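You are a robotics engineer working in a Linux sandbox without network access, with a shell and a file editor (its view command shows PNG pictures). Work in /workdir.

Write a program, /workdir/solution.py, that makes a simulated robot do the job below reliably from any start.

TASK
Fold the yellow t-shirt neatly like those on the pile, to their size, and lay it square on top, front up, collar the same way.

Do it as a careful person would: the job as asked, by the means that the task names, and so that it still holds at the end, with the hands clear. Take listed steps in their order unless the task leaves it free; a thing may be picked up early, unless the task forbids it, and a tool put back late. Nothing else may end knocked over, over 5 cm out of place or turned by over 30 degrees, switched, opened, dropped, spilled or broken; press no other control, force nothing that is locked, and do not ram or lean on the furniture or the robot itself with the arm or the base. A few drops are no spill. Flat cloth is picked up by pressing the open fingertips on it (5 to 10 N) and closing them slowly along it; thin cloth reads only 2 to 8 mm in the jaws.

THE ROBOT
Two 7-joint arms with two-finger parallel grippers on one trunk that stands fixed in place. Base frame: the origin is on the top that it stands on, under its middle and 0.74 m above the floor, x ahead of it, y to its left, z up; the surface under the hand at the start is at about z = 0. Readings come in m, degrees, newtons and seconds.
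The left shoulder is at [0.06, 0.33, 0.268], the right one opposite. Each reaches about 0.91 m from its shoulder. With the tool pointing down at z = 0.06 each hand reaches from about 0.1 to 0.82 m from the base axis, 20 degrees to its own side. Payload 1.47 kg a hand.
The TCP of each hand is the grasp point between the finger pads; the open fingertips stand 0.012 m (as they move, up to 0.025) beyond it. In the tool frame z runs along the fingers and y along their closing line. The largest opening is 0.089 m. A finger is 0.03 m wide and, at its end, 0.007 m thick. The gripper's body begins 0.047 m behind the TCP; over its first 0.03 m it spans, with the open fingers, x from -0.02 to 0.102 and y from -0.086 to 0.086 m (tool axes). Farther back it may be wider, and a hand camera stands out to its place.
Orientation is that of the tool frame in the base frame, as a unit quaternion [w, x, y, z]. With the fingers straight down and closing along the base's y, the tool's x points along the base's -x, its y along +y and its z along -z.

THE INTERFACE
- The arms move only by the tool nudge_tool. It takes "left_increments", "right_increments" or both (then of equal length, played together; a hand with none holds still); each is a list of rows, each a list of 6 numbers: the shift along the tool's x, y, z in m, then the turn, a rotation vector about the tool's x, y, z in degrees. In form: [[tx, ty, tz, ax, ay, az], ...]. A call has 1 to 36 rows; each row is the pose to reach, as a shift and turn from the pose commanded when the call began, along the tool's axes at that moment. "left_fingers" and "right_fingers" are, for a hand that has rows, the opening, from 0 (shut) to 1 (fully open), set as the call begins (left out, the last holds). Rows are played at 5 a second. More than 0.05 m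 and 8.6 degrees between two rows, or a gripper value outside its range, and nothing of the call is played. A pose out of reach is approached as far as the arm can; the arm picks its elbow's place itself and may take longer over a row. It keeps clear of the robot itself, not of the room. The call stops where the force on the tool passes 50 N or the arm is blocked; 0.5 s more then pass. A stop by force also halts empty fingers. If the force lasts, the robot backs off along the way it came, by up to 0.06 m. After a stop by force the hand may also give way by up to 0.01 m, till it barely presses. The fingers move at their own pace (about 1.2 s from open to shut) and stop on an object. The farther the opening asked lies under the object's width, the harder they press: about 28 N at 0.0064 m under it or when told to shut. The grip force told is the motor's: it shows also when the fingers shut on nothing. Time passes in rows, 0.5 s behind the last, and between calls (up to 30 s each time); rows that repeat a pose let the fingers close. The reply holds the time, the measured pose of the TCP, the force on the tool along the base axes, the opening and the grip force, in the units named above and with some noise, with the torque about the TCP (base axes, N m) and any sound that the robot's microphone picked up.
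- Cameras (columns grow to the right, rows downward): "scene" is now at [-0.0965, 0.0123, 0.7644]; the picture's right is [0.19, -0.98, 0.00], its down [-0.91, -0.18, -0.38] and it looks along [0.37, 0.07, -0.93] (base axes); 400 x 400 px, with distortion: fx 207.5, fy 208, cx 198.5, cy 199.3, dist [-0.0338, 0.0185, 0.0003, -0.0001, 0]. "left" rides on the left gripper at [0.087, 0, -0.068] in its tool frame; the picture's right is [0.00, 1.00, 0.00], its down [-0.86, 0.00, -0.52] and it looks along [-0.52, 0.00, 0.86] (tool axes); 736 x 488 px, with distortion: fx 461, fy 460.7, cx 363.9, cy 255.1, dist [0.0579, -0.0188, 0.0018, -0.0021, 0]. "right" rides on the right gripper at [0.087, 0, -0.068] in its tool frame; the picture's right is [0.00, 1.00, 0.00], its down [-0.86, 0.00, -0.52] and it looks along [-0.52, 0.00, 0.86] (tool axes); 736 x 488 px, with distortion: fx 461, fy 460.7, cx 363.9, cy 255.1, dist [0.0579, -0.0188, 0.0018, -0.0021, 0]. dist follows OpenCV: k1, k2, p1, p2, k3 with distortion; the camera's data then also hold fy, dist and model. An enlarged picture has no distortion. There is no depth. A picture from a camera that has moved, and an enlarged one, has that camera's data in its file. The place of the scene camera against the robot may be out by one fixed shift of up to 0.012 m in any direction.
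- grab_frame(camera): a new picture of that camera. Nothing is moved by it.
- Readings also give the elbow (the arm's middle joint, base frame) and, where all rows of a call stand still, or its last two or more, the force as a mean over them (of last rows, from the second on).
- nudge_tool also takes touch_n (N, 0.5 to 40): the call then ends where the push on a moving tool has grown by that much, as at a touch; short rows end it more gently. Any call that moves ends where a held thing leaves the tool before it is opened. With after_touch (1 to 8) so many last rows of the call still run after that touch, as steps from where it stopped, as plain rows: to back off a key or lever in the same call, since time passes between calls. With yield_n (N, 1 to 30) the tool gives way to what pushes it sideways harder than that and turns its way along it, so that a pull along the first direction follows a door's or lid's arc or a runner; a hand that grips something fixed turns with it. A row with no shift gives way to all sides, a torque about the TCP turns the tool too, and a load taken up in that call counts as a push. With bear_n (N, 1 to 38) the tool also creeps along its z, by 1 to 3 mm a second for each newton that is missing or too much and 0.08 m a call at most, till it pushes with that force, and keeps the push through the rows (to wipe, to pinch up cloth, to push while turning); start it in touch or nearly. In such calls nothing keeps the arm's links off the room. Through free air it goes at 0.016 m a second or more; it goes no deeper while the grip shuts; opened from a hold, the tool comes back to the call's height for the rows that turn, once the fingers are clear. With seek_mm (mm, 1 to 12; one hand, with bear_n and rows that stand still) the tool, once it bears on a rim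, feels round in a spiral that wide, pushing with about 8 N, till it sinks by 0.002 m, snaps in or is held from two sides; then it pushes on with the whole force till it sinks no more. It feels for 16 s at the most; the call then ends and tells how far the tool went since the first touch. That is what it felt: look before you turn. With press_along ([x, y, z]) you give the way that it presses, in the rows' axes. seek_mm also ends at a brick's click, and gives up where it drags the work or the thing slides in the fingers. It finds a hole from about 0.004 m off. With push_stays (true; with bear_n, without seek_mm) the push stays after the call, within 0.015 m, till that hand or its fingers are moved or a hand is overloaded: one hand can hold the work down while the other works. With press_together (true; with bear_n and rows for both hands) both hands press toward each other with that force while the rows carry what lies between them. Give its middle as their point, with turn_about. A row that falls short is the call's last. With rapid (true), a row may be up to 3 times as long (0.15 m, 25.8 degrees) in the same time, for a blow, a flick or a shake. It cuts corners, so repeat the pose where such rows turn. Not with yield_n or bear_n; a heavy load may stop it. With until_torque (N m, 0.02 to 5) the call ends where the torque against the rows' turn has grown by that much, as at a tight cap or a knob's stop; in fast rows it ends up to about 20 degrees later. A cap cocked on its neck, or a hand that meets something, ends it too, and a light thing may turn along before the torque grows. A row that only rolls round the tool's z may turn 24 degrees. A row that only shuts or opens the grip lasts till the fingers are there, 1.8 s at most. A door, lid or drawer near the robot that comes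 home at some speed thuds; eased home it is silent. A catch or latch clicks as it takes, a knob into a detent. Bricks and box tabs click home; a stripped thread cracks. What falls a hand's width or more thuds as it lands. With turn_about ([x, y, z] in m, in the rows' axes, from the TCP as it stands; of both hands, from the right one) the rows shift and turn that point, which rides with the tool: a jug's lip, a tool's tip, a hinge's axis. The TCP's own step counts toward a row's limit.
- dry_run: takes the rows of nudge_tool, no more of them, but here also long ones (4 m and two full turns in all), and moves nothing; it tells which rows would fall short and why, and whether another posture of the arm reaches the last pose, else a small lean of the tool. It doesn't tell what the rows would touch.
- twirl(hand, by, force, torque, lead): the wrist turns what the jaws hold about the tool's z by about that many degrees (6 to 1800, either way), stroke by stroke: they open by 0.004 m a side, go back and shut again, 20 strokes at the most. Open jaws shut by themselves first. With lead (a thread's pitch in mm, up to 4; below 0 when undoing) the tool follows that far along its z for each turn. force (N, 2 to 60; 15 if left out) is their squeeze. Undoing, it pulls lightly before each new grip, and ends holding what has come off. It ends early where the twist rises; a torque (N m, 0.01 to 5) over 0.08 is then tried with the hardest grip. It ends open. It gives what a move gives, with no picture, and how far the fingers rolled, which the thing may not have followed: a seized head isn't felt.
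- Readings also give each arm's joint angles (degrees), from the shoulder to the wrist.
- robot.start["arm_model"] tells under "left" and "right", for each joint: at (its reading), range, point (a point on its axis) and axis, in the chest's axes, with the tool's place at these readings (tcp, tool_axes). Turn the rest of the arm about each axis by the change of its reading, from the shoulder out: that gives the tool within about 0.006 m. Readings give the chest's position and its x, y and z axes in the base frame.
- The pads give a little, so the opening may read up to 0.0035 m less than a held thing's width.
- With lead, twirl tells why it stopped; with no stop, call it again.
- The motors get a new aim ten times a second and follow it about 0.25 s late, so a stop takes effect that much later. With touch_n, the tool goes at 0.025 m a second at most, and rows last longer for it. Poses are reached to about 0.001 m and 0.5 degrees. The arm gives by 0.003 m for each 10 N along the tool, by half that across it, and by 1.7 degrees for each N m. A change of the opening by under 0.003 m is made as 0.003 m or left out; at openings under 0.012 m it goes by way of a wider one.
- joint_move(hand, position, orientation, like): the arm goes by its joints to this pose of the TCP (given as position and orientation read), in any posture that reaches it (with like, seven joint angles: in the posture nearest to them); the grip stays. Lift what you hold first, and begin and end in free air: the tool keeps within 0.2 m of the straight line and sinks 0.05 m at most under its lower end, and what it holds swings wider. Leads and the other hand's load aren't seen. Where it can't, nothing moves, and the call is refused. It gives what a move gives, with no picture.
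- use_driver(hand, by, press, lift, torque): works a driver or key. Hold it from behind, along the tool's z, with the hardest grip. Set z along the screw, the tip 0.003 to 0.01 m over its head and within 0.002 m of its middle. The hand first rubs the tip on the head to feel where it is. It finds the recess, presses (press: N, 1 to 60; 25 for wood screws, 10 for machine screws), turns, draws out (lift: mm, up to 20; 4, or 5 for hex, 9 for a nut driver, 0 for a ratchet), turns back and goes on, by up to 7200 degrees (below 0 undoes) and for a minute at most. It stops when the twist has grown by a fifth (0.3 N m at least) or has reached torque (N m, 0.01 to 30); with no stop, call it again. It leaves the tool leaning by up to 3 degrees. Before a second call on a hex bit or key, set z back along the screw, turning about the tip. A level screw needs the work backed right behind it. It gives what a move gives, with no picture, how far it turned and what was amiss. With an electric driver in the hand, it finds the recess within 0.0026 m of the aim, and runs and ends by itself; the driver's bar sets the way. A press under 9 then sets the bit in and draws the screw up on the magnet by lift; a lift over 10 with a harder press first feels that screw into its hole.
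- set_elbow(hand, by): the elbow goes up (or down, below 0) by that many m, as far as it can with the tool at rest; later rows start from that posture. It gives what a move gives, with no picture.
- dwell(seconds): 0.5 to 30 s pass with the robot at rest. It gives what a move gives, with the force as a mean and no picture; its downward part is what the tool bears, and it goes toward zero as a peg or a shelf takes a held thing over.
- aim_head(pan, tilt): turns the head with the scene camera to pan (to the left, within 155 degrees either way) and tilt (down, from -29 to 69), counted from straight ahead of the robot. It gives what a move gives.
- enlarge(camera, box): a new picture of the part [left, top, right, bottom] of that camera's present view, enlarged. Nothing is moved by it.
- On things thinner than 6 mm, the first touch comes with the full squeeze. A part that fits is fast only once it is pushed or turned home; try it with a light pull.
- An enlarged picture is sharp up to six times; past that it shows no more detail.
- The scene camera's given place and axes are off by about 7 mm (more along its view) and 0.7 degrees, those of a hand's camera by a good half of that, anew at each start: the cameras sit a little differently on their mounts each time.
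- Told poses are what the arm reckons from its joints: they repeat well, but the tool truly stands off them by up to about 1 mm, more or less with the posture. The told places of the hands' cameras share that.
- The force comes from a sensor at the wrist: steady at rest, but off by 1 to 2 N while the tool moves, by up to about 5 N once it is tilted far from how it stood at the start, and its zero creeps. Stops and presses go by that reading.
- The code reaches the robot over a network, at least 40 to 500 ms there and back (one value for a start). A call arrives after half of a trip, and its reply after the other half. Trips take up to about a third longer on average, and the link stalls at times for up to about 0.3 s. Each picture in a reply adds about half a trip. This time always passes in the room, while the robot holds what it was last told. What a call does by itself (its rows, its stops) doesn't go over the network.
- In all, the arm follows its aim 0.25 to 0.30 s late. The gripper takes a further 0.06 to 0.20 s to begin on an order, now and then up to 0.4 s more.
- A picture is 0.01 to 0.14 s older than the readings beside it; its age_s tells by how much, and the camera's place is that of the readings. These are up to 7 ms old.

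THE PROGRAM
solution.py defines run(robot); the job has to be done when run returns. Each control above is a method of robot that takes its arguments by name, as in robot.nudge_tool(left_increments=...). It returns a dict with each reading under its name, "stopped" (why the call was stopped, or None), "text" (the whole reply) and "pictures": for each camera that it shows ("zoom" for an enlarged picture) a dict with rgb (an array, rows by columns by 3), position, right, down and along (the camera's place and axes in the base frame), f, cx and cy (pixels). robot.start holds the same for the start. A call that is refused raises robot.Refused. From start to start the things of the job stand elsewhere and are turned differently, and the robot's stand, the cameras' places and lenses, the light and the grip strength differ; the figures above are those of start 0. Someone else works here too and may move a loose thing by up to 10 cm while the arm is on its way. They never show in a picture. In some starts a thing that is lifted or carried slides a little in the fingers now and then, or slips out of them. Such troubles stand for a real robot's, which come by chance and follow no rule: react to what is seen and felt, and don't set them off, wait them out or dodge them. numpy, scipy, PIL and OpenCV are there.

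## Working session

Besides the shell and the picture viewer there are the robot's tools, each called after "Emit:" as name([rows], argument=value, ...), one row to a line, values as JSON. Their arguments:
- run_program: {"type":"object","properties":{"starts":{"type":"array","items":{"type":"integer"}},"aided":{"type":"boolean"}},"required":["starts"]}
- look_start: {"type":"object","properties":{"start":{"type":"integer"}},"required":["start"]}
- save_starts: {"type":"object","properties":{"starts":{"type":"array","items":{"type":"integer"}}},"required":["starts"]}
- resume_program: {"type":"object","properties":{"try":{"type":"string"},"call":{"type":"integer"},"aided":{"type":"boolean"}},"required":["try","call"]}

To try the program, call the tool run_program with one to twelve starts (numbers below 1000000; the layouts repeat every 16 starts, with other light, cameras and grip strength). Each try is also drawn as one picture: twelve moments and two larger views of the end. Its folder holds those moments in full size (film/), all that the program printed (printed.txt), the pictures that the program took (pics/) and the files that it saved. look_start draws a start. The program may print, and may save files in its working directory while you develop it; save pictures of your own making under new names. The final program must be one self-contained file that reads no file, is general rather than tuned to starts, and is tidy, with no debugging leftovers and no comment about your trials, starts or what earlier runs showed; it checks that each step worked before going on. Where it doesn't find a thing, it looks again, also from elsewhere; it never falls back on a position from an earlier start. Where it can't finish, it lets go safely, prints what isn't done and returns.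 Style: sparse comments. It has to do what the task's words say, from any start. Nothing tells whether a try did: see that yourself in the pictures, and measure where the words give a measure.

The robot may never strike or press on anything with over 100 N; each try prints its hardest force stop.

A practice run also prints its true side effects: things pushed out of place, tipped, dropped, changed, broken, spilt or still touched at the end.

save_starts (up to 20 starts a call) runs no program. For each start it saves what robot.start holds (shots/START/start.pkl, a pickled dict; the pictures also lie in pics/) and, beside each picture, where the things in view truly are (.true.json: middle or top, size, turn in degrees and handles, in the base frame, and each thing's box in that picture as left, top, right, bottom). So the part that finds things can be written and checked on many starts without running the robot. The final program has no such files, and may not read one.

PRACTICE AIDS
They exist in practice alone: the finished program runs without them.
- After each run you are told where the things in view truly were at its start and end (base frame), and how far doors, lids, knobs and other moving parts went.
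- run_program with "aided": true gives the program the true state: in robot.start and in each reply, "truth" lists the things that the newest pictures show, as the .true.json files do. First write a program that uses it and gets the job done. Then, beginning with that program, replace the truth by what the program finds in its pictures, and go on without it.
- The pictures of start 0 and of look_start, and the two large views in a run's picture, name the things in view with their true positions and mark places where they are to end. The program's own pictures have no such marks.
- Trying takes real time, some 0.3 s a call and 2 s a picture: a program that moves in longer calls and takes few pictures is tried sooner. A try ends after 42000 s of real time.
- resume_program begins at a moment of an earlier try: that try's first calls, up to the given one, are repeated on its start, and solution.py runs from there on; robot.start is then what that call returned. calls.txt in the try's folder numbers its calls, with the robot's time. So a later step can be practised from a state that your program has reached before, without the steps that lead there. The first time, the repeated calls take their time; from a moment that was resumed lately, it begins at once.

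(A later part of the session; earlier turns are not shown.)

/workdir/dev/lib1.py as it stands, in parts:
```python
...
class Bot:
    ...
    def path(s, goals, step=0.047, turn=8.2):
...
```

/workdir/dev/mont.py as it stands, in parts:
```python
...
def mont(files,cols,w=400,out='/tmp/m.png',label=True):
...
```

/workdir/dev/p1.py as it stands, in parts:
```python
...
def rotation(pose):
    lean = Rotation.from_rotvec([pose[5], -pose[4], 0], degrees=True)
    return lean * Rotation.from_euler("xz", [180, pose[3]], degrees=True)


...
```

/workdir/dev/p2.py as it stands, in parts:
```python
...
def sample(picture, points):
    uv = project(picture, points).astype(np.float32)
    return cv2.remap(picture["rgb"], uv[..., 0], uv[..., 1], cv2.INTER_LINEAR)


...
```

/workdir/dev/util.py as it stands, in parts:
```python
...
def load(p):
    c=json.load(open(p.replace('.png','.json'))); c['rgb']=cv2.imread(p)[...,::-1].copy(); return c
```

```bash
cd /workdir; ls; ls dev; cat dev/p1.py; cat dev/p2.py; cat dev/dbg.py; cat dev/e5.py
```

```text
dev
pics
runs
shots
solution.py
start0
dbg.py
e1.py
e2.py
e3.py
e4.py
e5.py
lib0.py
lib1.py
mont.py
p1.py
p2.py
t1.py
t2.py
t3.py
t4.py
tables.pkl
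util.py
"""Spread the yellow t-shirt face down, fold it like the pile's top shirt and lay it on the pile."""
import itertools

import cv2
import numpy as np
from scipy import ndimage, optimize
from scipy.spatial.transform import Rotation

HANDS = ("left", "right")
SIDE = {"left": 1, "right": -1}
BASE = {"left": np.array([0.06, 0.33]), "right": np.array([0.06, -0.33])}
SHOULDER_Z = 0.268
TIP = 0.0243            # fingertips beyond the TCP, with the jaws nearly shut
WRIST = 0.271           # fingertips to the wrist, along the tool
WRIST_OFFSET = 0.076
MAX_TWIST = 163.0       # of the hand against the arm's direction
OPEN = 0.089


class Trouble(Exception):
    """A step did not work."""


def unit(deg):
    return np.stack([np.cos(np.radians(deg)), np.sin(np.radians(deg))], -1)


def angle(v):
    return np.degrees(np.arctan2(v[..., 1], v[..., 0]))


def wrap(deg, period=360.0):
    return (deg + period / 2) % period - period / 2


def norm(v):
    return np.linalg.norm(v, axis=-1)


def left_of(v):
    return np.stack([-v[..., 1], v[..., 0]], -1)


def cross(a, b):
    return a[..., 0] * b[..., 1] - a[..., 1] * b[..., 0]


def inside(polygon, points):
    """How far the points lie inside a convex polygon; negative outside."""
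    edges = np.roll(polygon, -1, 0) - polygon
    normals = left_of(edges) / norm(edges)[:, None] * np.sign(cross(edges[0], edges[1]))
    return np.min(points @ normals.T - np.sum(polygon * normals, 1), -1)


def to_segment(p, a, b):
    t = np.sum((p - a) * (b - a), -1) / np.maximum(np.sum((b - a) ** 2, -1), 1e-12)
    return norm(p - a - np.clip(t, 0, 1)[..., None] * (b - a))


# A pose is [x, y, z of the fingertips, heading of the hand camera, lean of the fingers along x and y].

def rotation(pose):
    lean = Rotation.from_rotvec([pose[5], -pose[4], 0], degrees=True)
    return lean * Rotation.from_euler("xz", [180, pose[3]], degrees=True)


def azimuth(hand, xy):
    return angle(np.asarray(xy)[..., :2] - BASE[hand])


def strain(hand, xy, z, lean):
    """By how much the wrist would lie too far from the shoulder, or so near that the elbow swings back."""
    tilt = np.radians(norm(lean))[:, None]
    axis = np.hstack([np.sinc(tilt / np.pi) * np.radians(lean), -np.cos(tilt)])
    flange = np.array([*(xy - BASE[hand]), z - SHOULDER_Z]) - WRIST * axis
    out = flange - axis * np.sum(flange * axis, 1, keepdims=True)
    wrist = flange - WRIST_OFFSET * out / norm(out)[:, None]
    nearest = np.interp(wrist[:, 2], [0.02, 0.14], [0.125, 0.2])
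    return np.maximum(np.maximum(norm(wrist) - 0.63, nearest - norm(wrist[:, :2])), 0)


def pose_at(hand, xy, z, heading, level=False):
    """The most upright pose in reach. With level, both fingertips stay at the same height."""
    xy = np.asarray(xy, float)
    tilts = np.arange(-36.0, 37.0) if level else np.arange(-min(22 + 150 * z, 40), min(36 + 150 * z, 70))
    lean = tilts[:, None] * unit(heading if level else azimuth(hand, xy))
    best = np.argmin(strain(hand, xy, z, lean) + 1e-4 * abs(tilts))
    return np.array([*xy, z, heading, *lean[best]])


class Arms:
    """Moves the two hands through poses in the base frame."""

    def __init__(self, robot):
        self.robot = robot
        self.state = robot.start

    def call(self, name, **args):
        reply = getattr(self.robot, name)(**args)
        if "left_position" in reply:
            self.state = reply
        return reply

    def frame(self, hand):
        w, x, y, z = self.state[hand + "_orientation"]
        return np.array(self.state[hand + "_position"]), Rotation.from_quat([x, y, z, w])

    def pose(self, hand):
        tcp, turn = self.frame(hand)
        axis = turn.apply([0, 0, 1])
        lean = axis[:2] / max(norm(axis[:2]), 1e-9) * np.degrees(np.arccos(np.clip(-axis[2], -1, 1)))
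        upright = Rotation.from_rotvec([-lean[1], lean[0], 0], degrees=True) * turn
        rough = azimuth(hand, tcp) + SIDE[hand] * self.state[hand + "_joint angles"][6]
        heading = rough + wrap(angle(upright.apply([1, 0, 0])) - rough)
        return np.array([*(tcp + TIP * axis), heading, *lean])

    def width(self, hand):
        return self.state[hand + "_width"]

    def force(self, hand):
        return np.array(self.state[hand + "_force"])

    def play(self, paths, opening=None, **options):
        """Runs one pose a row. Returns why the robot stopped, or None."""
        count = max(map(len, paths.values()))
        for first in range(0, count, 36):
            args = dict(options)
            for hand, path in paths.items():
                tcp, turn = self.frame(hand)
                rows = []
                for pose in path[first:first + 36]:
                    goal = rotation(pose)
                    shift = turn.inv().apply(pose[:3] - TIP * goal.apply([0, 0, 1]) - tcp)
                    rows.append([*shift.tolist(), *(turn.inv() * goal).as_rotvec(degrees=True).tolist()])
                args[hand + "_increments"] = rows
                if opening is not None:
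                    args[hand + "_fingers"] = opening / OPEN
            stopped = self.call("nudge_tool", **args)["stopped"]
            if stopped:
                return stopped
        return None

    def move(self, goals, opening=None, step=0.045, turn=7.8, **options):
        """Takes each hand through its list of poses, in step with the other."""
        now = {hand: self.pose(hand) for hand in goals}
        paths = {hand: [] for hand in goals}
        for k in range(max(map(len, goals.values()))):
            then = {hand: way[min(k, len(way) - 1)] for hand, way in goals.items()}
            count = 1
            for hand in goals:
                change = then[hand] - now[hand]
                tilt = np.radians(max(norm(now[hand][4:]), norm(then[hand][4:])))
                swing = norm(change[3:]) * np.sqrt(1 + np.sin(tilt / 2))
                count = max(count, int(np.ceil(max(norm(change[:3]) / step, swing / turn))))
            for hand in goals:
                paths[hand] += list(np.linspace(now[hand], then[hand], count + 1)[1:])
            now = then
        return self.play(paths, opening, **options)

    def stay(self, hands, rows, opening=None, **options):
        for hand in hands:
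            options[hand + "_increments"] = [[0.0] * 6] * rows
            if opening is not None:
                options[hand + "_fingers"] = opening / OPEN
        return self.call("nudge_tool", **options)["stopped"]

    def reset(self, hand, pose):
        """Goes to the pose by the joints, with the elbow up and the wrist untwisted."""
        turn, way = rotation(pose), float(azimuth(hand, pose))
        x, y, z, w = turn.as_quat().tolist()
        self.call("joint_move", hand=hand, position=(pose[:3] - TIP * turn.apply([0, 0, 1])).tolist(),
                  orientation=[w, x, y, z],
                  like=[-SIDE[hand] * way, -20, 0, 120, 0, 80, SIDE[hand] * (float(pose[3]) - way)])


def project(camera, points):
    axes = np.array([camera["right"], camera["down"], camera["along"]])
    x, y, z = np.moveaxis((points - np.asarray(camera["position"])) @ axes.T, -1, 0)
    x, y = x / np.maximum(z, 1e-3), y / np.maximum(z, 1e-3)
    if camera.get("dist") is not None:
        k1, k2, p1, p2, k3 = camera["dist"]
        r2 = np.minimum(x * x + y * y, 3.0)
        scale = 1 + k1 * r2 + k2 * r2 ** 2 + k3 * r2 ** 3
        x, y = (x * scale + 2 * p1 * x * y + p2 * (r2 + 2 * x * x),
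                y * scale + p1 * (r2 + 2 * y * y) + 2 * p2 * x * y)
    return np.stack([camera["f"] * x + camera["cx"], camera.get("fy", camera["f"]) * y + camera["cy"]], -1)


def lifted(xy, z):
    xy = np.asarray(xy, float)
    return np.concatenate([xy, np.full(xy.shape[:-1] + (1,), z)], -1)


def sample(picture, points):
    uv = project(picture, points).astype(np.float32)
    return cv2.remap(picture["rgb"], uv[..., 0], uv[..., 1], cv2.INTER_LINEAR)


def tint(rgb):
    """Logarithms of red over green, blue over green, and green."""
    log = np.log(cv2.GaussianBlur(rgb.astype(np.float32), (0, 0), 0.7) + 4)
    return np.stack([log[..., 0] - log[..., 1], log[..., 2] - log[..., 1], log[..., 1]], -1)


def disc(radius):
    return cv2.getStructuringElement(cv2.MORPH_ELLIPSE, (2 * radius + 1,) * 2)


def opened(mask, radius):
    return cv2.morphologyEx(mask.astype(np.uint8), cv2.MORPH_OPEN, disc(radius)) > 0


def closed(mask, radius):
    return cv2.morphologyEx(mask.astype(np.uint8), cv2.MORPH_CLOSE, disc(radius)) > 0


def largest(mask):
    labels, count = ndimage.label(mask)
    return labels == 1 + np.argmax(np.bincount(labels.ravel())[1:]) if count else mask


class Grid:
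    """A square raster on the table: rows run along x, columns along y."""

    def __init__(self, centre, half, cell):
        self.cell = cell
        self.origin = np.asarray(centre, float) - half
        self.size = int(round(2 * half / cell))
        self.xy = self.origin + cell * np.moveaxis(np.indices((self.size,) * 2), 0, -1)

    def draw(self, polygon):
        mask = np.zeros((self.size,) * 2, np.uint8)
        corners = np.round((polygon - self.origin)[:, ::-1] / self.cell * 16).astype(np.int32)
        return cv2.fillPoly(mask, [corners], 1, shift=4) > 0

    def outline(self, mask):
        contours, _ = cv2.findContours(mask.astype(np.uint8), cv2.RETR_EXTERNAL, cv2.CHAIN_APPROX_NONE)
        return self.origin + self.cell * max(contours, key=len)[:, 0, ::-1]


def find_table(picture):
    """The table top's corners and its tint."""
    grid = Grid((0.25, 0.0), 1.0, 0.005)
    colour = tint(sample(picture, lifted(grid.xy, 0)))
    wood = np.median(colour[np.all(abs(grid.xy - (0.32, 0)) < (0.2, 0.3), -1)], 0)
    smooth = cv2.GaussianBlur(colour, (0, 0), 1.0)
    edge = np.sqrt(sum(np.sum(g ** 2, -1) for g in np.gradient(smooth, axis=(0, 1))))
    top = largest(opened(np.all(abs(colour - wood) < (0.08, 0.1, 0.45), -1) & (edge < 0.025), 3))
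    centre, size, turn = cv2.minAreaRect(grid.xy[top].astype(np.float32))
    return cv2.boxPoints((centre, (size[0] + 0.015, size[1] + 0.015), turn)).astype(float), wood


import time, json
_LOG = open("log.txt", "w"); _T0 = time.time()
def log(*a):
    print(*a, file=_LOG, flush=True)
def show(arms, tag):
    s = arms.state
    log("%s t=%.1f real=%.0f %s" % (tag, s["time_s"], time.time() - _T0, (s["stopped"] or "")[:110]))
    for h in HANDS:
        p = arms.pose(h)
        log("   %s %.3f %.3f %.3f h%.0f l(%.0f,%.0f) F%s w%.4f g%.0f q%s" % (h[0], *p, s[h + "_force"], s[h + "_width"], s[h + "_grip_force"], [int(q) for q in s[h + "_joint angles"]]))
def truth(state):
    return {t["name"].replace("folded ", "").split()[0]: t for t in state.get("truth", [])}
STARTS = {(257,192):0,(288,33):1,(373,3):2,(288,-124):3,(245,-19):4,(357,56):5,(294,-147):6,(196,-92):7,(304,-205):8,(211,-178):9,(281,13):10,(306,-14):11,(267,-53):12,(208,156):13,(288,-153):14,(291,259):15}
def which(state):
    c = truth(state)["yellow"]["centre"]
    return min(STARTS.items(), key=lambda kv: abs(kv[0][0] - c[0] * 1000) + abs(kv[0][1] - c[1] * 1000))[1]
import pickle
def run(robot):
    arms = Arms(robot)
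    table, wood = find_table(robot.start["pictures"]["scene"])
    T = truth(robot.start); D = {"truth": T, "tips": []}
    park = {}
    for hand in HANDS:
        ways = -SIDE[hand] * np.arange(0, 60, 5)
        spots = BASE[hand] + 0.31 * unit(ways)
        k = np.argmax(np.minimum(inside(table, spots), 0.15))
        park[hand] = pose_at(hand, spots[k], 0.32, ways[k] - SIDE[hand] * 20)
    for hand in sorted(HANDS, key=lambda h: SIDE[h] * -arms.pose(h)[1]):
        arms.reset(hand, park[hand]); show(arms, "reset")
    arms.call("aim_head", pan=0, tilt=60)
    scene = D["scene"] = arms.call("grab_frame", camera="scene")["pictures"]["scene"]
    table, wood = find_table(scene)
    def zoom(points):
        uv = project(scene, points); c = (uv.min(0) + uv.max(0)) / 2; r = max(np.ptp(uv, axis=0).max() / 2, 33)
        c = np.clip(c, r, 399 - r)
        return arms.call("enlarge", camera="scene", box=[int(v) for v in (*(c - r), *(c + r))])["pictures"]["zoom"]
    sq = np.array([[1, 1], [1, -1], [-1, 1], [-1, -1]])
    for k in ("yellow", "blue"):
        D[k] = zoom(lifted(T[k]["centre"][:2] + 0.16 * sq, 0.03))
    eye = np.array(scene["position"][:2])
    for spots in ({"left": (0.43, 0.2), "right": (0.43, -0.3)}, {"left": (0.2, 0.14), "right": (0.2, -0.14)}):
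        goals = {}
        for hand, xy in spots.items():
            xy = np.array(xy)
            if inside(table, xy) < 0.14: xy = xy - (0.03, 0.1 * SIDE[hand])
            way = angle(xy - eye)
            goals[hand] = [np.array([*xy, 0.13, way, *(-25 * unit(way))])]
        arms.move(goals, opening=0); show(arms, "spot")
        for hand in HANDS:
            p = arms.pose(hand)
            D["tips"].append((p, zoom(p[None, :3])))
    c = np.array(T["yellow"]["centre"][:2]); D["hand"] = []
    hand = "left" if c[1] > 0 else "right"; other = HANDS[1 - HANDS.index(hand)]
    for dy in (-0.07, 0.07):
        xy = c + (0.055, dy)
        arms.move({hand: [np.array([*xy, 0.27, 0, 31, 0])], other: [park[other]]}, opening=OPEN); show(arms, "look")
        D["hand"].append(arms.call("grab_frame", camera=hand)["pictures"][hand])
    pickle.dump(D, open("data.pkl", "wb"))
```

```bash
cd /workdir; cat runs/008_start9/log.txt; cat runs/008_start9/calls.txt; ls runs runs/008_start9 runs/008_start9/*/
```

```text
reset t=4.2 real=10 
   l 0.463 0.008 0.253 h-180 l(0,0) F[0.1, 0.1, -0.1] w0.0888 g0 q[27, 7, 11, 100, -1, 72, -140]
   r 0.370 -0.330 0.320 h20 l(0,0) F[0.2, -0.1, -0.3] w0.0888 g0 q[0, -32, 0, 127, 0, 85, -20]
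reset t=7.4 real=16 
   l 0.370 0.330 0.319 h-20 l(0,0) F[0.2, 0.1, -0.2] w0.0888 g0 q[-1, -32, 0, 127, 0, 85, -20]
   r 0.370 -0.330 0.320 h20 l(0,0) F[-0.1, 0.0, 0.0] w0.0888 g0 q[0, -32, 0, 127, 0, 85, -20]
spot t=11.9 real=30 
   l 0.430 0.200 0.129 h21 l(-23,-9) F[0.0, -0.4, -0.2] w0.0000 g21 q[0, 8, 11, 119, 12, 74, 27]
   r 0.429 -0.301 0.129 h-30 l(-22,12) F[0.5, 0.8, -0.4] w0.0000 g20 q[-5, 5, 2, 122, 11, 74, 22]
spot t=15.1 real=41 
   l 0.201 0.139 0.131 h27 l(-23,-11) F[0.0, -0.2, 0.1] w0.0000 g22 q[12, -33, 18, 158, 31, 73, 38]
   r 0.201 -0.140 0.131 h-26 l(-22,11) F[0.3, 1.2, 0.0] w0.0000 g21 q[13, -33, 17, 158, 31, 72, 38]
look t=19.7 real=52 stopped in row 6 (right hand): the arm was blocked (upper arm on something outside); the commanded pose is now
   l 0.274 0.222 0.213 h6 l(-13,-6) F[0.2, -0.1, -0.2] w0.0888 g0 q[7, -38, 6, 147, 13, 82, 16]
   r 0.230 -0.187 0.191 h-15 l(-0,7) F[0.3, 0.2, 0.2] w0.0888 g0 q[20, -59, 10, 162, 16, 74, 37]
look t=23.3 real=61 stopped in row 4 (right hand): the arm was blocked (upper arm on something outside); the commanded pose is now
   l 0.311 0.264 0.254 h-4 l(-8,-4) F[0.1, -0.4, -0.2] w0.0888 g0 q[7, -36, 1, 140, 6, 84, 3]
   r 0.244 -0.158 0.218 h-10 l(11,4) F[0.2, -0.6, -0.2] w0.0888 g0 q[26, -61, 16, 160, 12, 69, 42]
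1 4.2 s joint_move
2 7.4 s joint_move
3 9.0 s aim_head
4 9.1 s grab_frame
5 9.3 s enlarge
6 9.5 s enlarge
7 11.9 s nudge_tool
8 12.0 s enlarge
9 12.2 s enlarge
10 15.1 s nudge_tool
11 15.2 s enlarge
12 15.4 s enlarge
13 19.7 s nudge_tool
14 19.8 s grab_frame
15 23.3 s nudge_tool
16 23.4 s grab_frame
runs:
002_start1
003_start1
004_start1
004_start11
004_start4
005_start0
006_start1
006_start10
006_start11
006_start12
006_start2
006_start3
006_start4
006_start5
008_start0
008_start12
008_start13
008_start14
008_start15
008_start17
008_start2
008_start3
008_start6
008_start7
008_start8
008_start9

runs/008_start9:
calls.txt
data.pkl
film
film.png
log.txt
pics
printed.txt
solution.py

runs/008_start9/film/:
00_0s.png
01_0s.png
02_7s.png
03_7s.png
04_9s.png
05_9s.png
06_15s.png
07_15s.png
08_23s.png
09_23s.png
10_23s.png
11_23s.png

runs/008_start9/pics/:
000_left.json
000_left.png
000_right.json
000_right.png
000_scene.json
000_scene.png
005_scene.json
005_scene.png
006_zoom.json
006_zoom.png
007_zoom.json
007_zoom.png
009_zoom.json
009_zoom.png
010_zoom.json
010_zoom.png
013_zoom.json
013_zoom.png
014_zoom.json
014_zoom.png
016_right.json
016_right.png
019_right.json
019_right.png
```

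```bash
cd /workdir; cat dev/util.py dev/mont.py; python3 dev/mont.py 4 400 runs/008_start{2,6}/pics/{005_scene,006_zoom,007_zoom,009_zoom}.png runs/008_start{2,6}/pics/{010_zoom,013_zoom,014_zoom}.png; ls runs/008_start2/pics runs/006_start1/pics; cat dev/e4.py dev/lib1.py
```

```text
import numpy as np, cv2, pickle, json
def project(c, P):
    P=np.asarray(P,float)-np.asarray(c['position'])
    x=P@np.asarray(c['right']); y=P@np.asarray(c['down']); z=P@np.asarray(c['along'])
    ok=z>1e-3
    z=np.where(ok,z,1e-3)
    x=x/z;y=y/z
    r2=x*x+y*y
    if c.get('dist') is not None:
        k1,k2,p1,p2,k3=c['dist']
        ok&=r2<2.5
        s=1+k1*r2+k2*r2*r2+k3*r2**3
        x,y=x*s+2*p1*x*y+p2*(r2+2*x*x), y*s+p1*(r2+2*y*y)+2*p2*x*y
    u=c['f']*x+c['cx']; v=c.get('fy',c['f'])*y+c['cy']
    return np.stack([np.where(ok,u,-1e4),np.where(ok,v,-1e4)],-1)
def top(c,x0=-0.4,x1=0.9,y0=-0.85,y1=0.85,res=0.004,z=0):
    xs=np.arange(x1,x0,-res); ys=np.arange(y1,y0,-res)
    X,Y=np.meshgrid(xs,ys,indexing='ij')
    uv=project(c,np.stack([X,Y,np.full_like(X,z)],-1)).astype(np.float32)
    return cv2.remap(c['rgb'],uv[...,0],uv[...,1],cv2.INTER_LINEAR)
def load(p):
    c=json.load(open(p.replace('.png','.json'))); c['rgb']=cv2.imread(p)[...,::-1].copy(); return c
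import sys,cv2,numpy as np
def mont(files,cols,w=400,out='/tmp/m.png',label=True):
    ims=[]
    for f in files:
        im=cv2.imread(f) if isinstance(f,str) else f
        if im is None: im=np.zeros((10,10,3),np.uint8)
        s=w/max(im.shape[:2]); im=cv2.resize(im,None,fx=s,fy=s,interpolation=cv2.INTER_AREA if s<1 else cv2.INTER_CUBIC)
        if isinstance(f,str) and label: cv2.putText(im,f.replace('runs/','').replace('/pics','').replace('.png','').replace('/workdir/',''),(3,13),0,0.42,(255,255,255),1)
        ims.append(im)
    H=max(i.shape[0] for i in ims); W=max(i.shape[1] for i in ims)
    ims=[cv2.copyMakeBorder(i,0,H-i.shape[0],0,W-i.shape[1],0) for i in ims]
    while len(ims)%cols: ims.append(np.zeros_like(ims[0]))
    cv2.imwrite(out,np.vstack([np.hstack(ims[r:r+cols]) for r in range(0,len(ims),cols)]))
if __name__=='__main__': mont(sys.argv[3:],int(sys.argv[1]),int(sys.argv[2]))
runs/006_start1/pics:
000_left.json
000_left.png
000_right.json
000_right.png
000_scene.json
000_scene.png
010_zoom.json
010_zoom.png
012_zoom.json
012_zoom.png
016_zoom.json
016_zoom.png

runs/008_start2/pics:
000_left.json
000_left.png
000_right.json
000_right.png
000_scene.json
000_scene.png
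005_scene.json
005_scene.png
006_zoom.json
006_zoom.png
007_zoom.json
007_zoom.png
009_zoom.json
009_zoom.png
010_zoom.json
010_zoom.png
013_zoom.json
013_zoom.png
014_zoom.json
014_zoom.png
016_left.json
016_left.png
018_left.json
018_left.png
STARTS = {(257,192):0,(288,33):1,(373,3):2,(288,-124):3,(245,-19):4,(357,56):5,(294,-147):6,(196,-92):7,(304,-205):8,(211,-178):9,(281,13):10,(306,-14):11,(267,-53):12,(208,156):13,(288,-153):14,(291,259):15}
def which(b):
    c = truth(b)["yellow t-shirt"]["centre"]
    return min(STARTS.items(), key=lambda kv: abs(kv[0][0] - c[0] * 1000) + abs(kv[0][1] - c[1] * 1000))[1]

def tip(w):
    s = np.clip((w / 2 - 0.0089) / 0.055, -1, 1)
    return 0.012 + 0.055 * np.sqrt(1 - s * s) - 0.042

def run(robot):
    print("wall", time.strftime("%H:%M:%S"))
    b = Bot(robot)
    n = which(b)
    Y = truth(b)["yellow t-shirt"]
    c = np.array(Y["centre"][:2])
    opening, mode, inset = {1: (0.045, "bear", 0.012), 2: (0.03, "bear", 0.012), 3: (0.06, "bear", 0.015), 4: (0.045, "pos", 0.012),
        5: (0.03, "pos", 0.012), 10: (0.045, "bear", 0.02), 11: (0.045, "pos", 0.02), 12: (0.06, "bear", 0.01)}[n]
    ends = sorted([np.array(p[:2]) for p in Y["own_corners"][2:]], key=lambda p: -p[1])
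    g = {h: e + (c - e) / np.linalg.norm(c - e) * inset for h, e in zip(HANDS, ends)}
    a = angle(g["left"] - g["right"])
    H = {"left": min(a, angle(g["left"] - BASE["left"]) + 150), "right": max(a - 180, angle(g["right"] - BASE["right"]) - 150)}
    print("dir", a, g, H)
    b.jump("left", pose([0.4, 0.25], 0.3, 60)); b.jump("right", pose([0.4, -0.25], 0.3, -60))
    b.go({h: [pose(g[h], 0.15, H[h]), pose(g[h], tip(opening) + 0.006, H[h])] for h in HANDS}, {h: opening for h in HANDS})
    b.show("down")
    if mode == "bear":
        b.hold(HANDS, 4, bear_n=6); b.show("bear")
        b.hold(HANDS, 1, {h: 0 for h in HANDS}, bear_n=6)
    else:
        b.go({h: pose(g[h], tip(opening) - 0.0005, H[h]) for h in HANDS}); b.show("press")
        b.hold(HANDS, 1, {h: 0 for h in HANDS})
    b.show("shut")
    y0 = -0.08
    b.go({h: [pose(g[h], 0.12, H[h]), pose([0.36, y0 + SIDE[h] * 0.2], 0.5, SIDE[h] * 80)] for h in HANDS})
    b.show("lifted")
    snap(b, [0.36, y0, 0.3], 0.36)
    b.go({h: pose([0.36, y0 + SIDE[h] * 0.32], 0.5, SIDE[h] * 80) for h in HANDS}, touch_n=2.5)
    b.show("taut")
    snap(b, [0.36, y0, 0.3], 0.36)
    half = (b.pos("left")[1] - b.pos("right")[1]) / 2 - 0.006
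    P = lambda x, z: {h: pose([x, y0 + SIDE[h] * half], z, SIDE[h] * 80) for h in HANDS}
    way = [P(0.22, 0.48), P(0.25, 0.38), P(0.45, 0.17), P(0.60, 0.04)]
    b.go({h: [w[h] for w in way] for h in HANDS})
    b.show("laid")
    b.go({h: [b.pose(h) + [0, 0, 0.001, 0, 0, 0]] * 3 + [pose([0.6, y0 + SIDE[h] * half], 0.12, SIDE[h] * 80), pose([0.45, SIDE[h] * 0.5], 0.25, SIDE[h] * 40)] for h in HANDS}, {h: 0.05 for h in HANDS})
    b.show("away")
    snap(b, [0.38, y0, 0.0], 0.4)
    print("wall", time.strftime("%H:%M:%S"))
import time
import numpy as np, cv2
from scipy.spatial.transform import Rotation as Rot

HANDS = ("left", "right")
SIDE = {"left": 1, "right": -1}
BASE = {"left": np.array([0.06, 0.33]), "right": np.array([0.06, -0.33])}
DOWN = Rot.from_quat([1, 0, 0, 0])

def unit(deg):
    return np.array([np.cos(np.radians(deg)), np.sin(np.radians(deg))])

def angle(v):
    return np.degrees(np.arctan2(v[1], v[0]))

def wrap(deg, period=360.0):
    return (deg + period / 2) % period - period / 2

def pose(xy, z, heading=0.0, lean=(0.0, 0.0)):
    """x, y, z, the side that the hand's camera is on, and the way the fingers lean (degrees)."""
    return np.array([xy[0], xy[1], z, heading, lean[0], lean[1]], float)

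def rotation(p):
    return Rot.from_rotvec([p[5], -p[4], 0], degrees=True) * Rot.from_euler("z", p[3], degrees=True) * DOWN

class Bot:
    def __init__(s, robot):
        s.r = robot; s.last = robot.start; s.t0 = time.time()
        s.heading = {}
        for h in HANDS:
            az = angle(np.array(s.last[h + "_position"][:2]) - BASE[h])
            s.heading[h] = az + SIDE[h] * s.last[h + "_joint angles"][6]
    def pos(s, h): return np.array(s.last[h + "_position"], float)
    def rot(s, h):
        w, x, y, z = s.last[h + "_orientation"]; return Rot.from_quat([x, y, z, w])
    def pose(s, h):
        R = s.rot(h); z = R.apply([0, 0, 1])
        t = np.degrees(np.arccos(np.clip(-z[2], -1, 1)))
        lean = z[:2] / max(np.linalg.norm(z[:2]), 1e-9) * t
        x = (Rot.from_rotvec([lean[1], -lean[0], 0], degrees=True).inv() * R).apply([1, 0, 0])
        az = angle(s.pos(h)[:2] - BASE[h])
        guess = az + SIDE[h] * s.last[h + "_joint angles"][6]
        return pose(s.pos(h), s.pos(h)[2], guess + wrap(angle(x) - guess), lean)
    def do(s, name, **k):
        out = getattr(s.r, name)(**k)
        if "left_position" in out: s.last = out
        return out
    def show(s, tag=""):
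        l = s.last
        print(tag, "t=%.1f real=%.0f" % (l["time_s"], time.time() - s.t0), l["stopped"],
              *["\n   %s %s F%s w%.4f g%.1f q%s" % (h[0], np.round(s.pose(h), 3).tolist(), l[h + "_force"], l[h + "_width"], l[h + "_grip_force"], [int(q) for q in l[h + "_joint angles"]]) for h in HANDS])
    def rows(s, h, path):
        P, R = s.pos(h), s.rot(h).inv()
        return [[*map(float, R.apply(p[:3] - P)), *map(float, (R * rotation(p)).as_rotvec(degrees=True))] for p in path]
    def play(s, paths, fingers=None, **opt):
        n = max(len(p) for p in paths.values())
        for i in range(0, n, 36):
            k = dict(opt)
            for h, p in paths.items():
                k[h + "_increments"] = s.rows(h, (list(p) + [p[-1]] * n)[:n][i:i + 36])
                if fingers and h in fingers: k[h + "_fingers"] = float(np.clip(fingers[h] / 0.089, 0, 1))
            out = s.do("nudge_tool", **k)
            if out["stopped"]: break
        return out
    def path(s, goals, step=0.047, turn=8.2):
        cur = {h: s.pose(h) for h in goals}
        paths = {h: [] for h in goals}
        for i in range(max(len(g) for g in goals.values())):
            nxt = {h: g[min(i, len(g) - 1)] for h, g in goals.items()}
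            n = max(1, *[int(np.ceil(max(np.linalg.norm((nxt[h] - cur[h])[:3]) / step, (abs((nxt[h] - cur[h])[3]) ** 2 + 1.1 * np.sum((nxt[h] - cur[h])[4:] ** 2)) ** .5 * (1 + 0.3 * np.sin(np.radians(max(np.linalg.norm(nxt[h][4:]), np.linalg.norm(cur[h][4:]))))) / turn))) for h in goals])
            for h in goals:
                paths[h] += [cur[h] + (nxt[h] - cur[h]) * t / n for t in range(1, n + 1)]
            cur = nxt
        return paths
    def go(s, goals, fingers=None, step=0.047, turn=8.2, **opt):
        goals = {h: g if isinstance(g, list) else [g] for h, g in goals.items()}
        return s.play(s.path(goals, step, turn), fingers, **opt)
    def hold(s, hands, n, fingers=None, **opt):
        k = dict(opt)
        for h in hands:
            k[h + "_increments"] = [[0.0] * 6] * n
            if fingers and h in fingers: k[h + "_fingers"] = float(np.clip(fingers[h] / 0.089, 0, 1))
        return s.do("nudge_tool", **k)
    def dry(s, goals):
        goals = {h: g if isinstance(g, list) else [g] for h, g in goals.items()}
        return s.r.dry_run(**{h + "_increments": s.rows(h, p) for h, p in goals.items()})
    def pic(s, cam):
        return s.do("grab_frame", camera=cam)["pictures"][cam]
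    def zoom(s, cam, box):
        return s.do("enlarge", camera=cam, box=[int(b) for b in box])["pictures"]["zoom"]
    def jump(s, h, p):
        az = angle(p[:2] - BASE[h])
        x, y, z, w = rotation(p).as_quat()
        like = [-SIDE[h] * az, 0, 0, 100, 0, 80, SIDE[h] * (p[3] - az)]
        return s.do("joint_move", hand=h, position=[float(v) for v in p[:3]], orientation=[float(w), float(x), float(y), float(z)], like=[float(v) for v in like])

def project(c, P):
    P=np.asarray(P,float)-np.asarray(c['position'])
    x=P@np.asarray(c['right']); y=P@np.asarray(c['down']); z=P@np.asarray(c['along'])
    x=x/z;y=y/z
    r2=x*x+y*y
    if c.get('dist') is not None:
        k1,k2,p1,p2,k3=c['dist']
        s=1+k1*r2+k2*r2*r2+k3*r2**3
        x,y=x*s+2*p1*x*y+p2*(r2+2*x*x), y*s+p1*(r2+2*y*y)+2*p2*x*y
    return np.stack([c['f']*x+c['cx'], c.get('fy',c['f'])*y+c['cy']],-1)

def truth(b):
    return {t["name"]: t for t in b.last.get("truth", [])}

def snap(b, centre, half, tag=""):
    sc = b.r.start["pictures"]["scene"] if not hasattr(b, "sc") else b.sc
    u, v = project(sc, centre)
    r = half * sc["f"] / np.linalg.norm(np.array(centre) - sc["position"])
    z = b.zoom("scene", [max(u - r, 0), max(v - r, 0), min(u + r, 399), min(v + r, 399)])
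    print(tag, truth(b).get("yellow t-shirt"))
    return z
```

View /tmp/m.png

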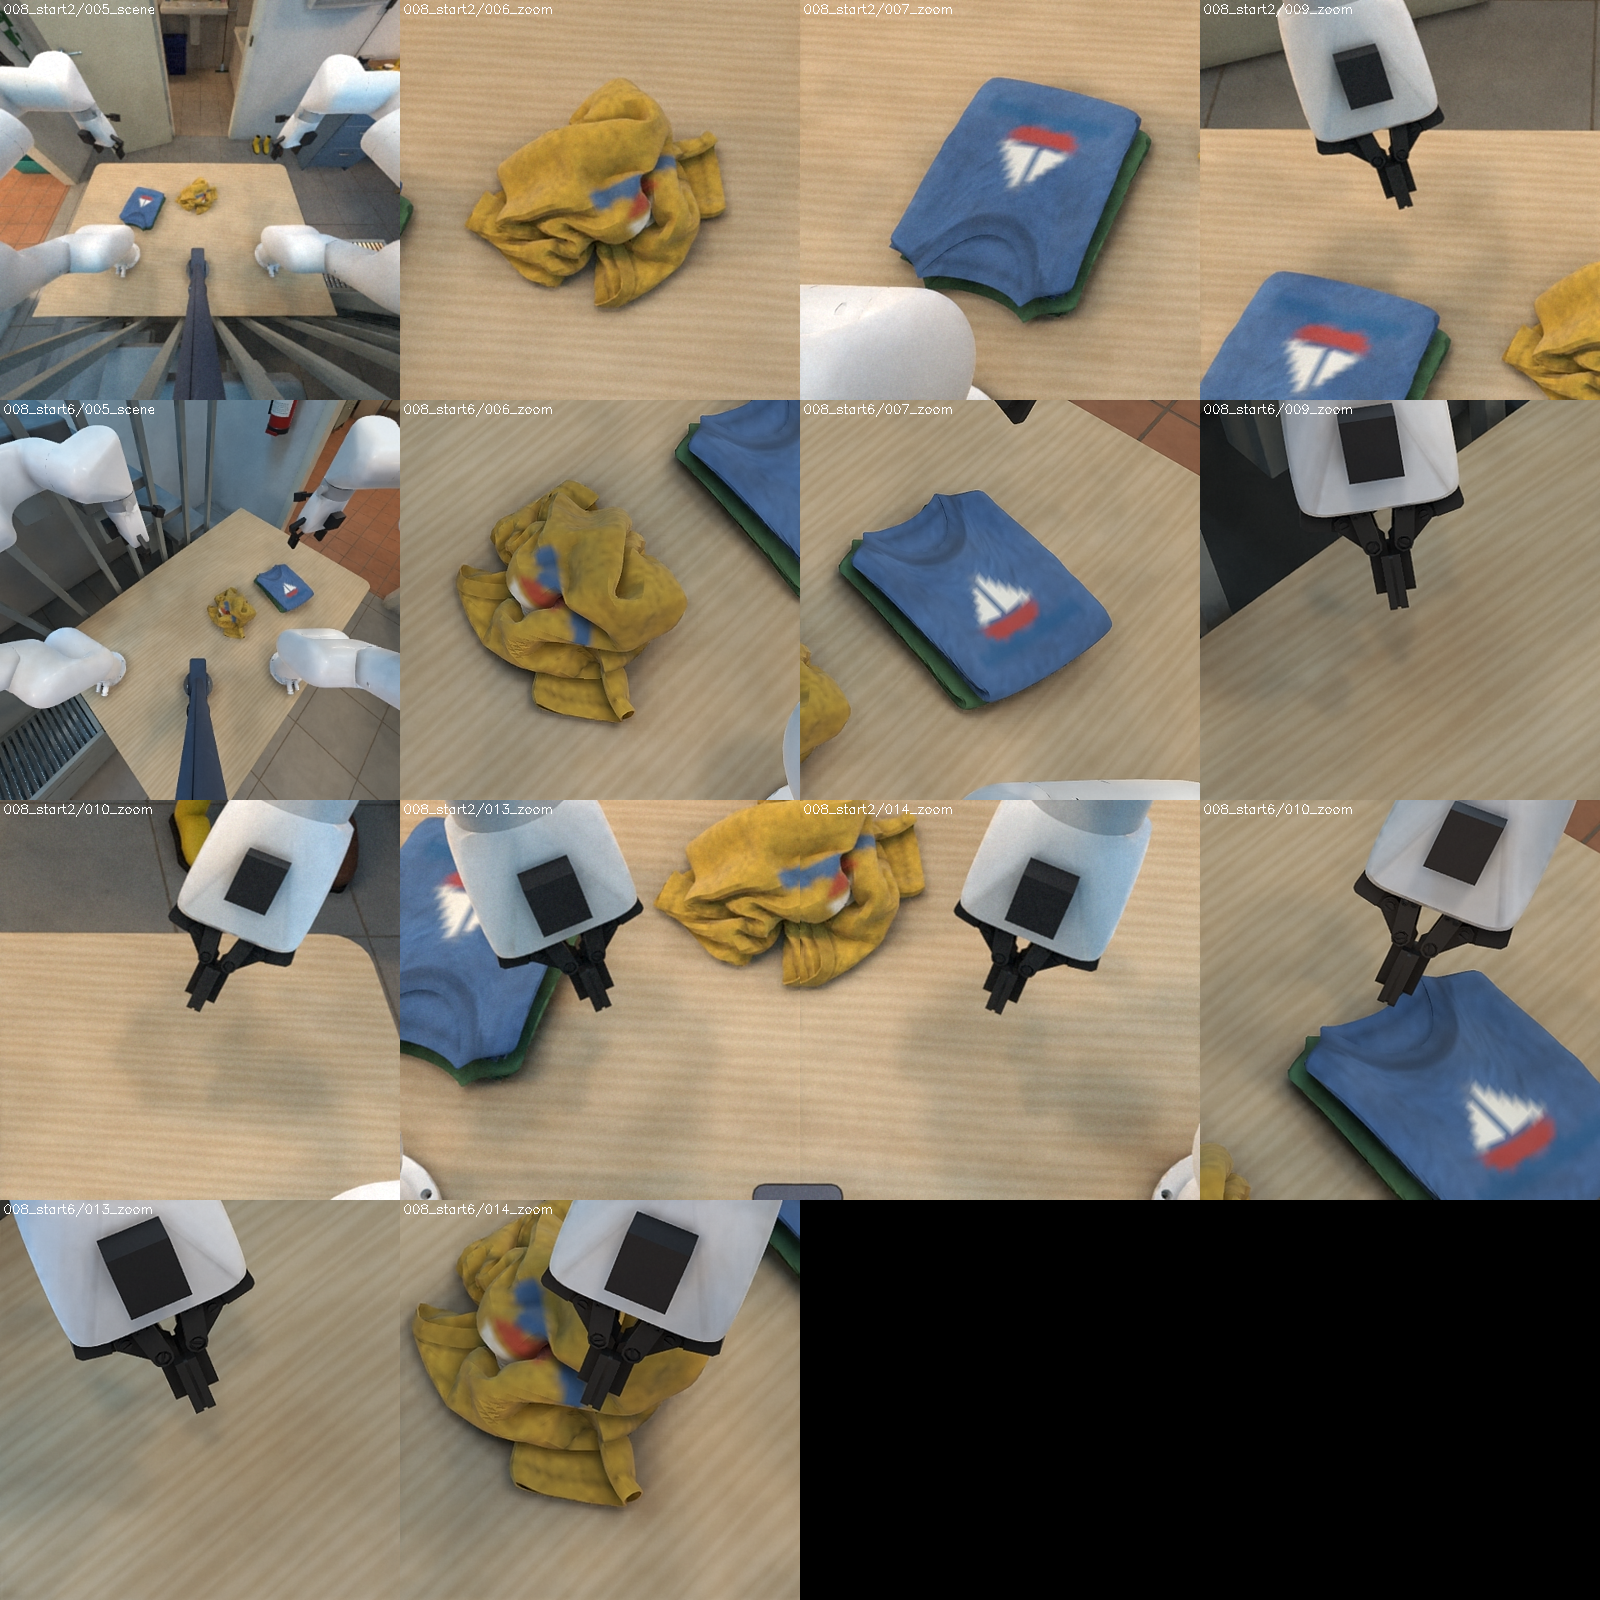

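```bash
cd /workdir; cat > dev/t5.py <<'EOF'
import sys,pickle,glob; sys.path.insert(0,'dev')
exec(open('dev/p1.py').read()+open('dev/p2.py').read())
from mont import mont
ims=[]
for n in [0,2,3,6,7,8,9,12,13,14,15,17]:
    D=pickle.load(open(f'runs/008_start{n}/data.pkl','rb'))
    for p,z in D['tips']:
        R=rotation(p)
        # sample plane x=-0.015 in tool frame
        ys,zs=np.meshgrid(np.arange(-0.045,0.045,0.0005),np.arange(-0.06,0.03,0.0005))
        P=p[:3]+R.apply(np.stack([np.full_like(ys,-0.011),ys,zs],-1).reshape(-1,3)).reshape(*ys.shape,3)
        im=sample(z,P).copy(); cv2.circle(im,(90,120),2,(255,0,0),-1)
        ims.append(im[...,::-1].copy())
mont(ims,8,190)
print({k:v for k,v in D['truth'].items()})
print({k:v for k,v in z.items() if k!='rgb'}); print({k:v for k,v in D['scene'].items() if k!='rgb'})
EOF
python3 dev/t5.py
```

```text
{'yellow': {'name': 'yellow t-shirt', 'centre': [0.288, 0.033, 0.031], 'corners': [[0.405, -0.008, 0.019], [0.364, 0.082, 0.074], [0.186, 0.109, 0.002], [0.215, -0.043, 0.001]], 'top_z': 0.1, 'own_corners': [[0.314, 0.054, 0.008], [0.288, 0.052, 0.001], [0.205, 0.096, 0.001], [0.346, -0.053, 0.002]], 'lies_open': 0.21, 'neck': [0.252, 0.003, 0.002]}, 'blue': {'name': 'folded blue t-shirt', 'centre': [0.286, 0.284, 0.031], 'size': [0.189, 0.229, 0.021], 'yaw': 76.0, 'tilt': 0, 'foot_top_z': [0.021, 0.042]}, 'green': {'name': 'folded green t-shirt', 'centre': [0.276, 0.284, 0.01], 'size': [0.189, 0.229, 0.021], 'yaw': 73.0, 'tilt': 0, 'foot_top_z': [-0.002, 0.022]}}
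{'position': array([-0.0831,  0.    ,  0.7742]), 'right': array([ 3.e-04, -1.e+00,  0.e+00]), 'down': array([-8.654e-01, -3.000e-04, -5.011e-01]), 'along': array([ 5.011e-01,  2.000e-04, -8.654e-01]), 'f': 1038.7, 'cx': -9.0, 'cy': 86.9, 'age_s': 0.041}
{'position': array([-0.0831,  0.    ,  0.7742]), 'right': array([ 3.e-04, -1.e+00,  0.e+00]), 'down': array([-8.654e-01, -3.000e-04, -5.011e-01]), 'along': array([ 5.011e-01,  2.000e-04, -8.654e-01]), 'f': 172.7, 'cx': 198.5, 'cy': 199.3, 'fy': 173.1, 'dist': array([-0.0338,  0.0185,  0.0003, -0.0001,  0.    ]), 'model': 'radial', 'age_s': 0.047}
```

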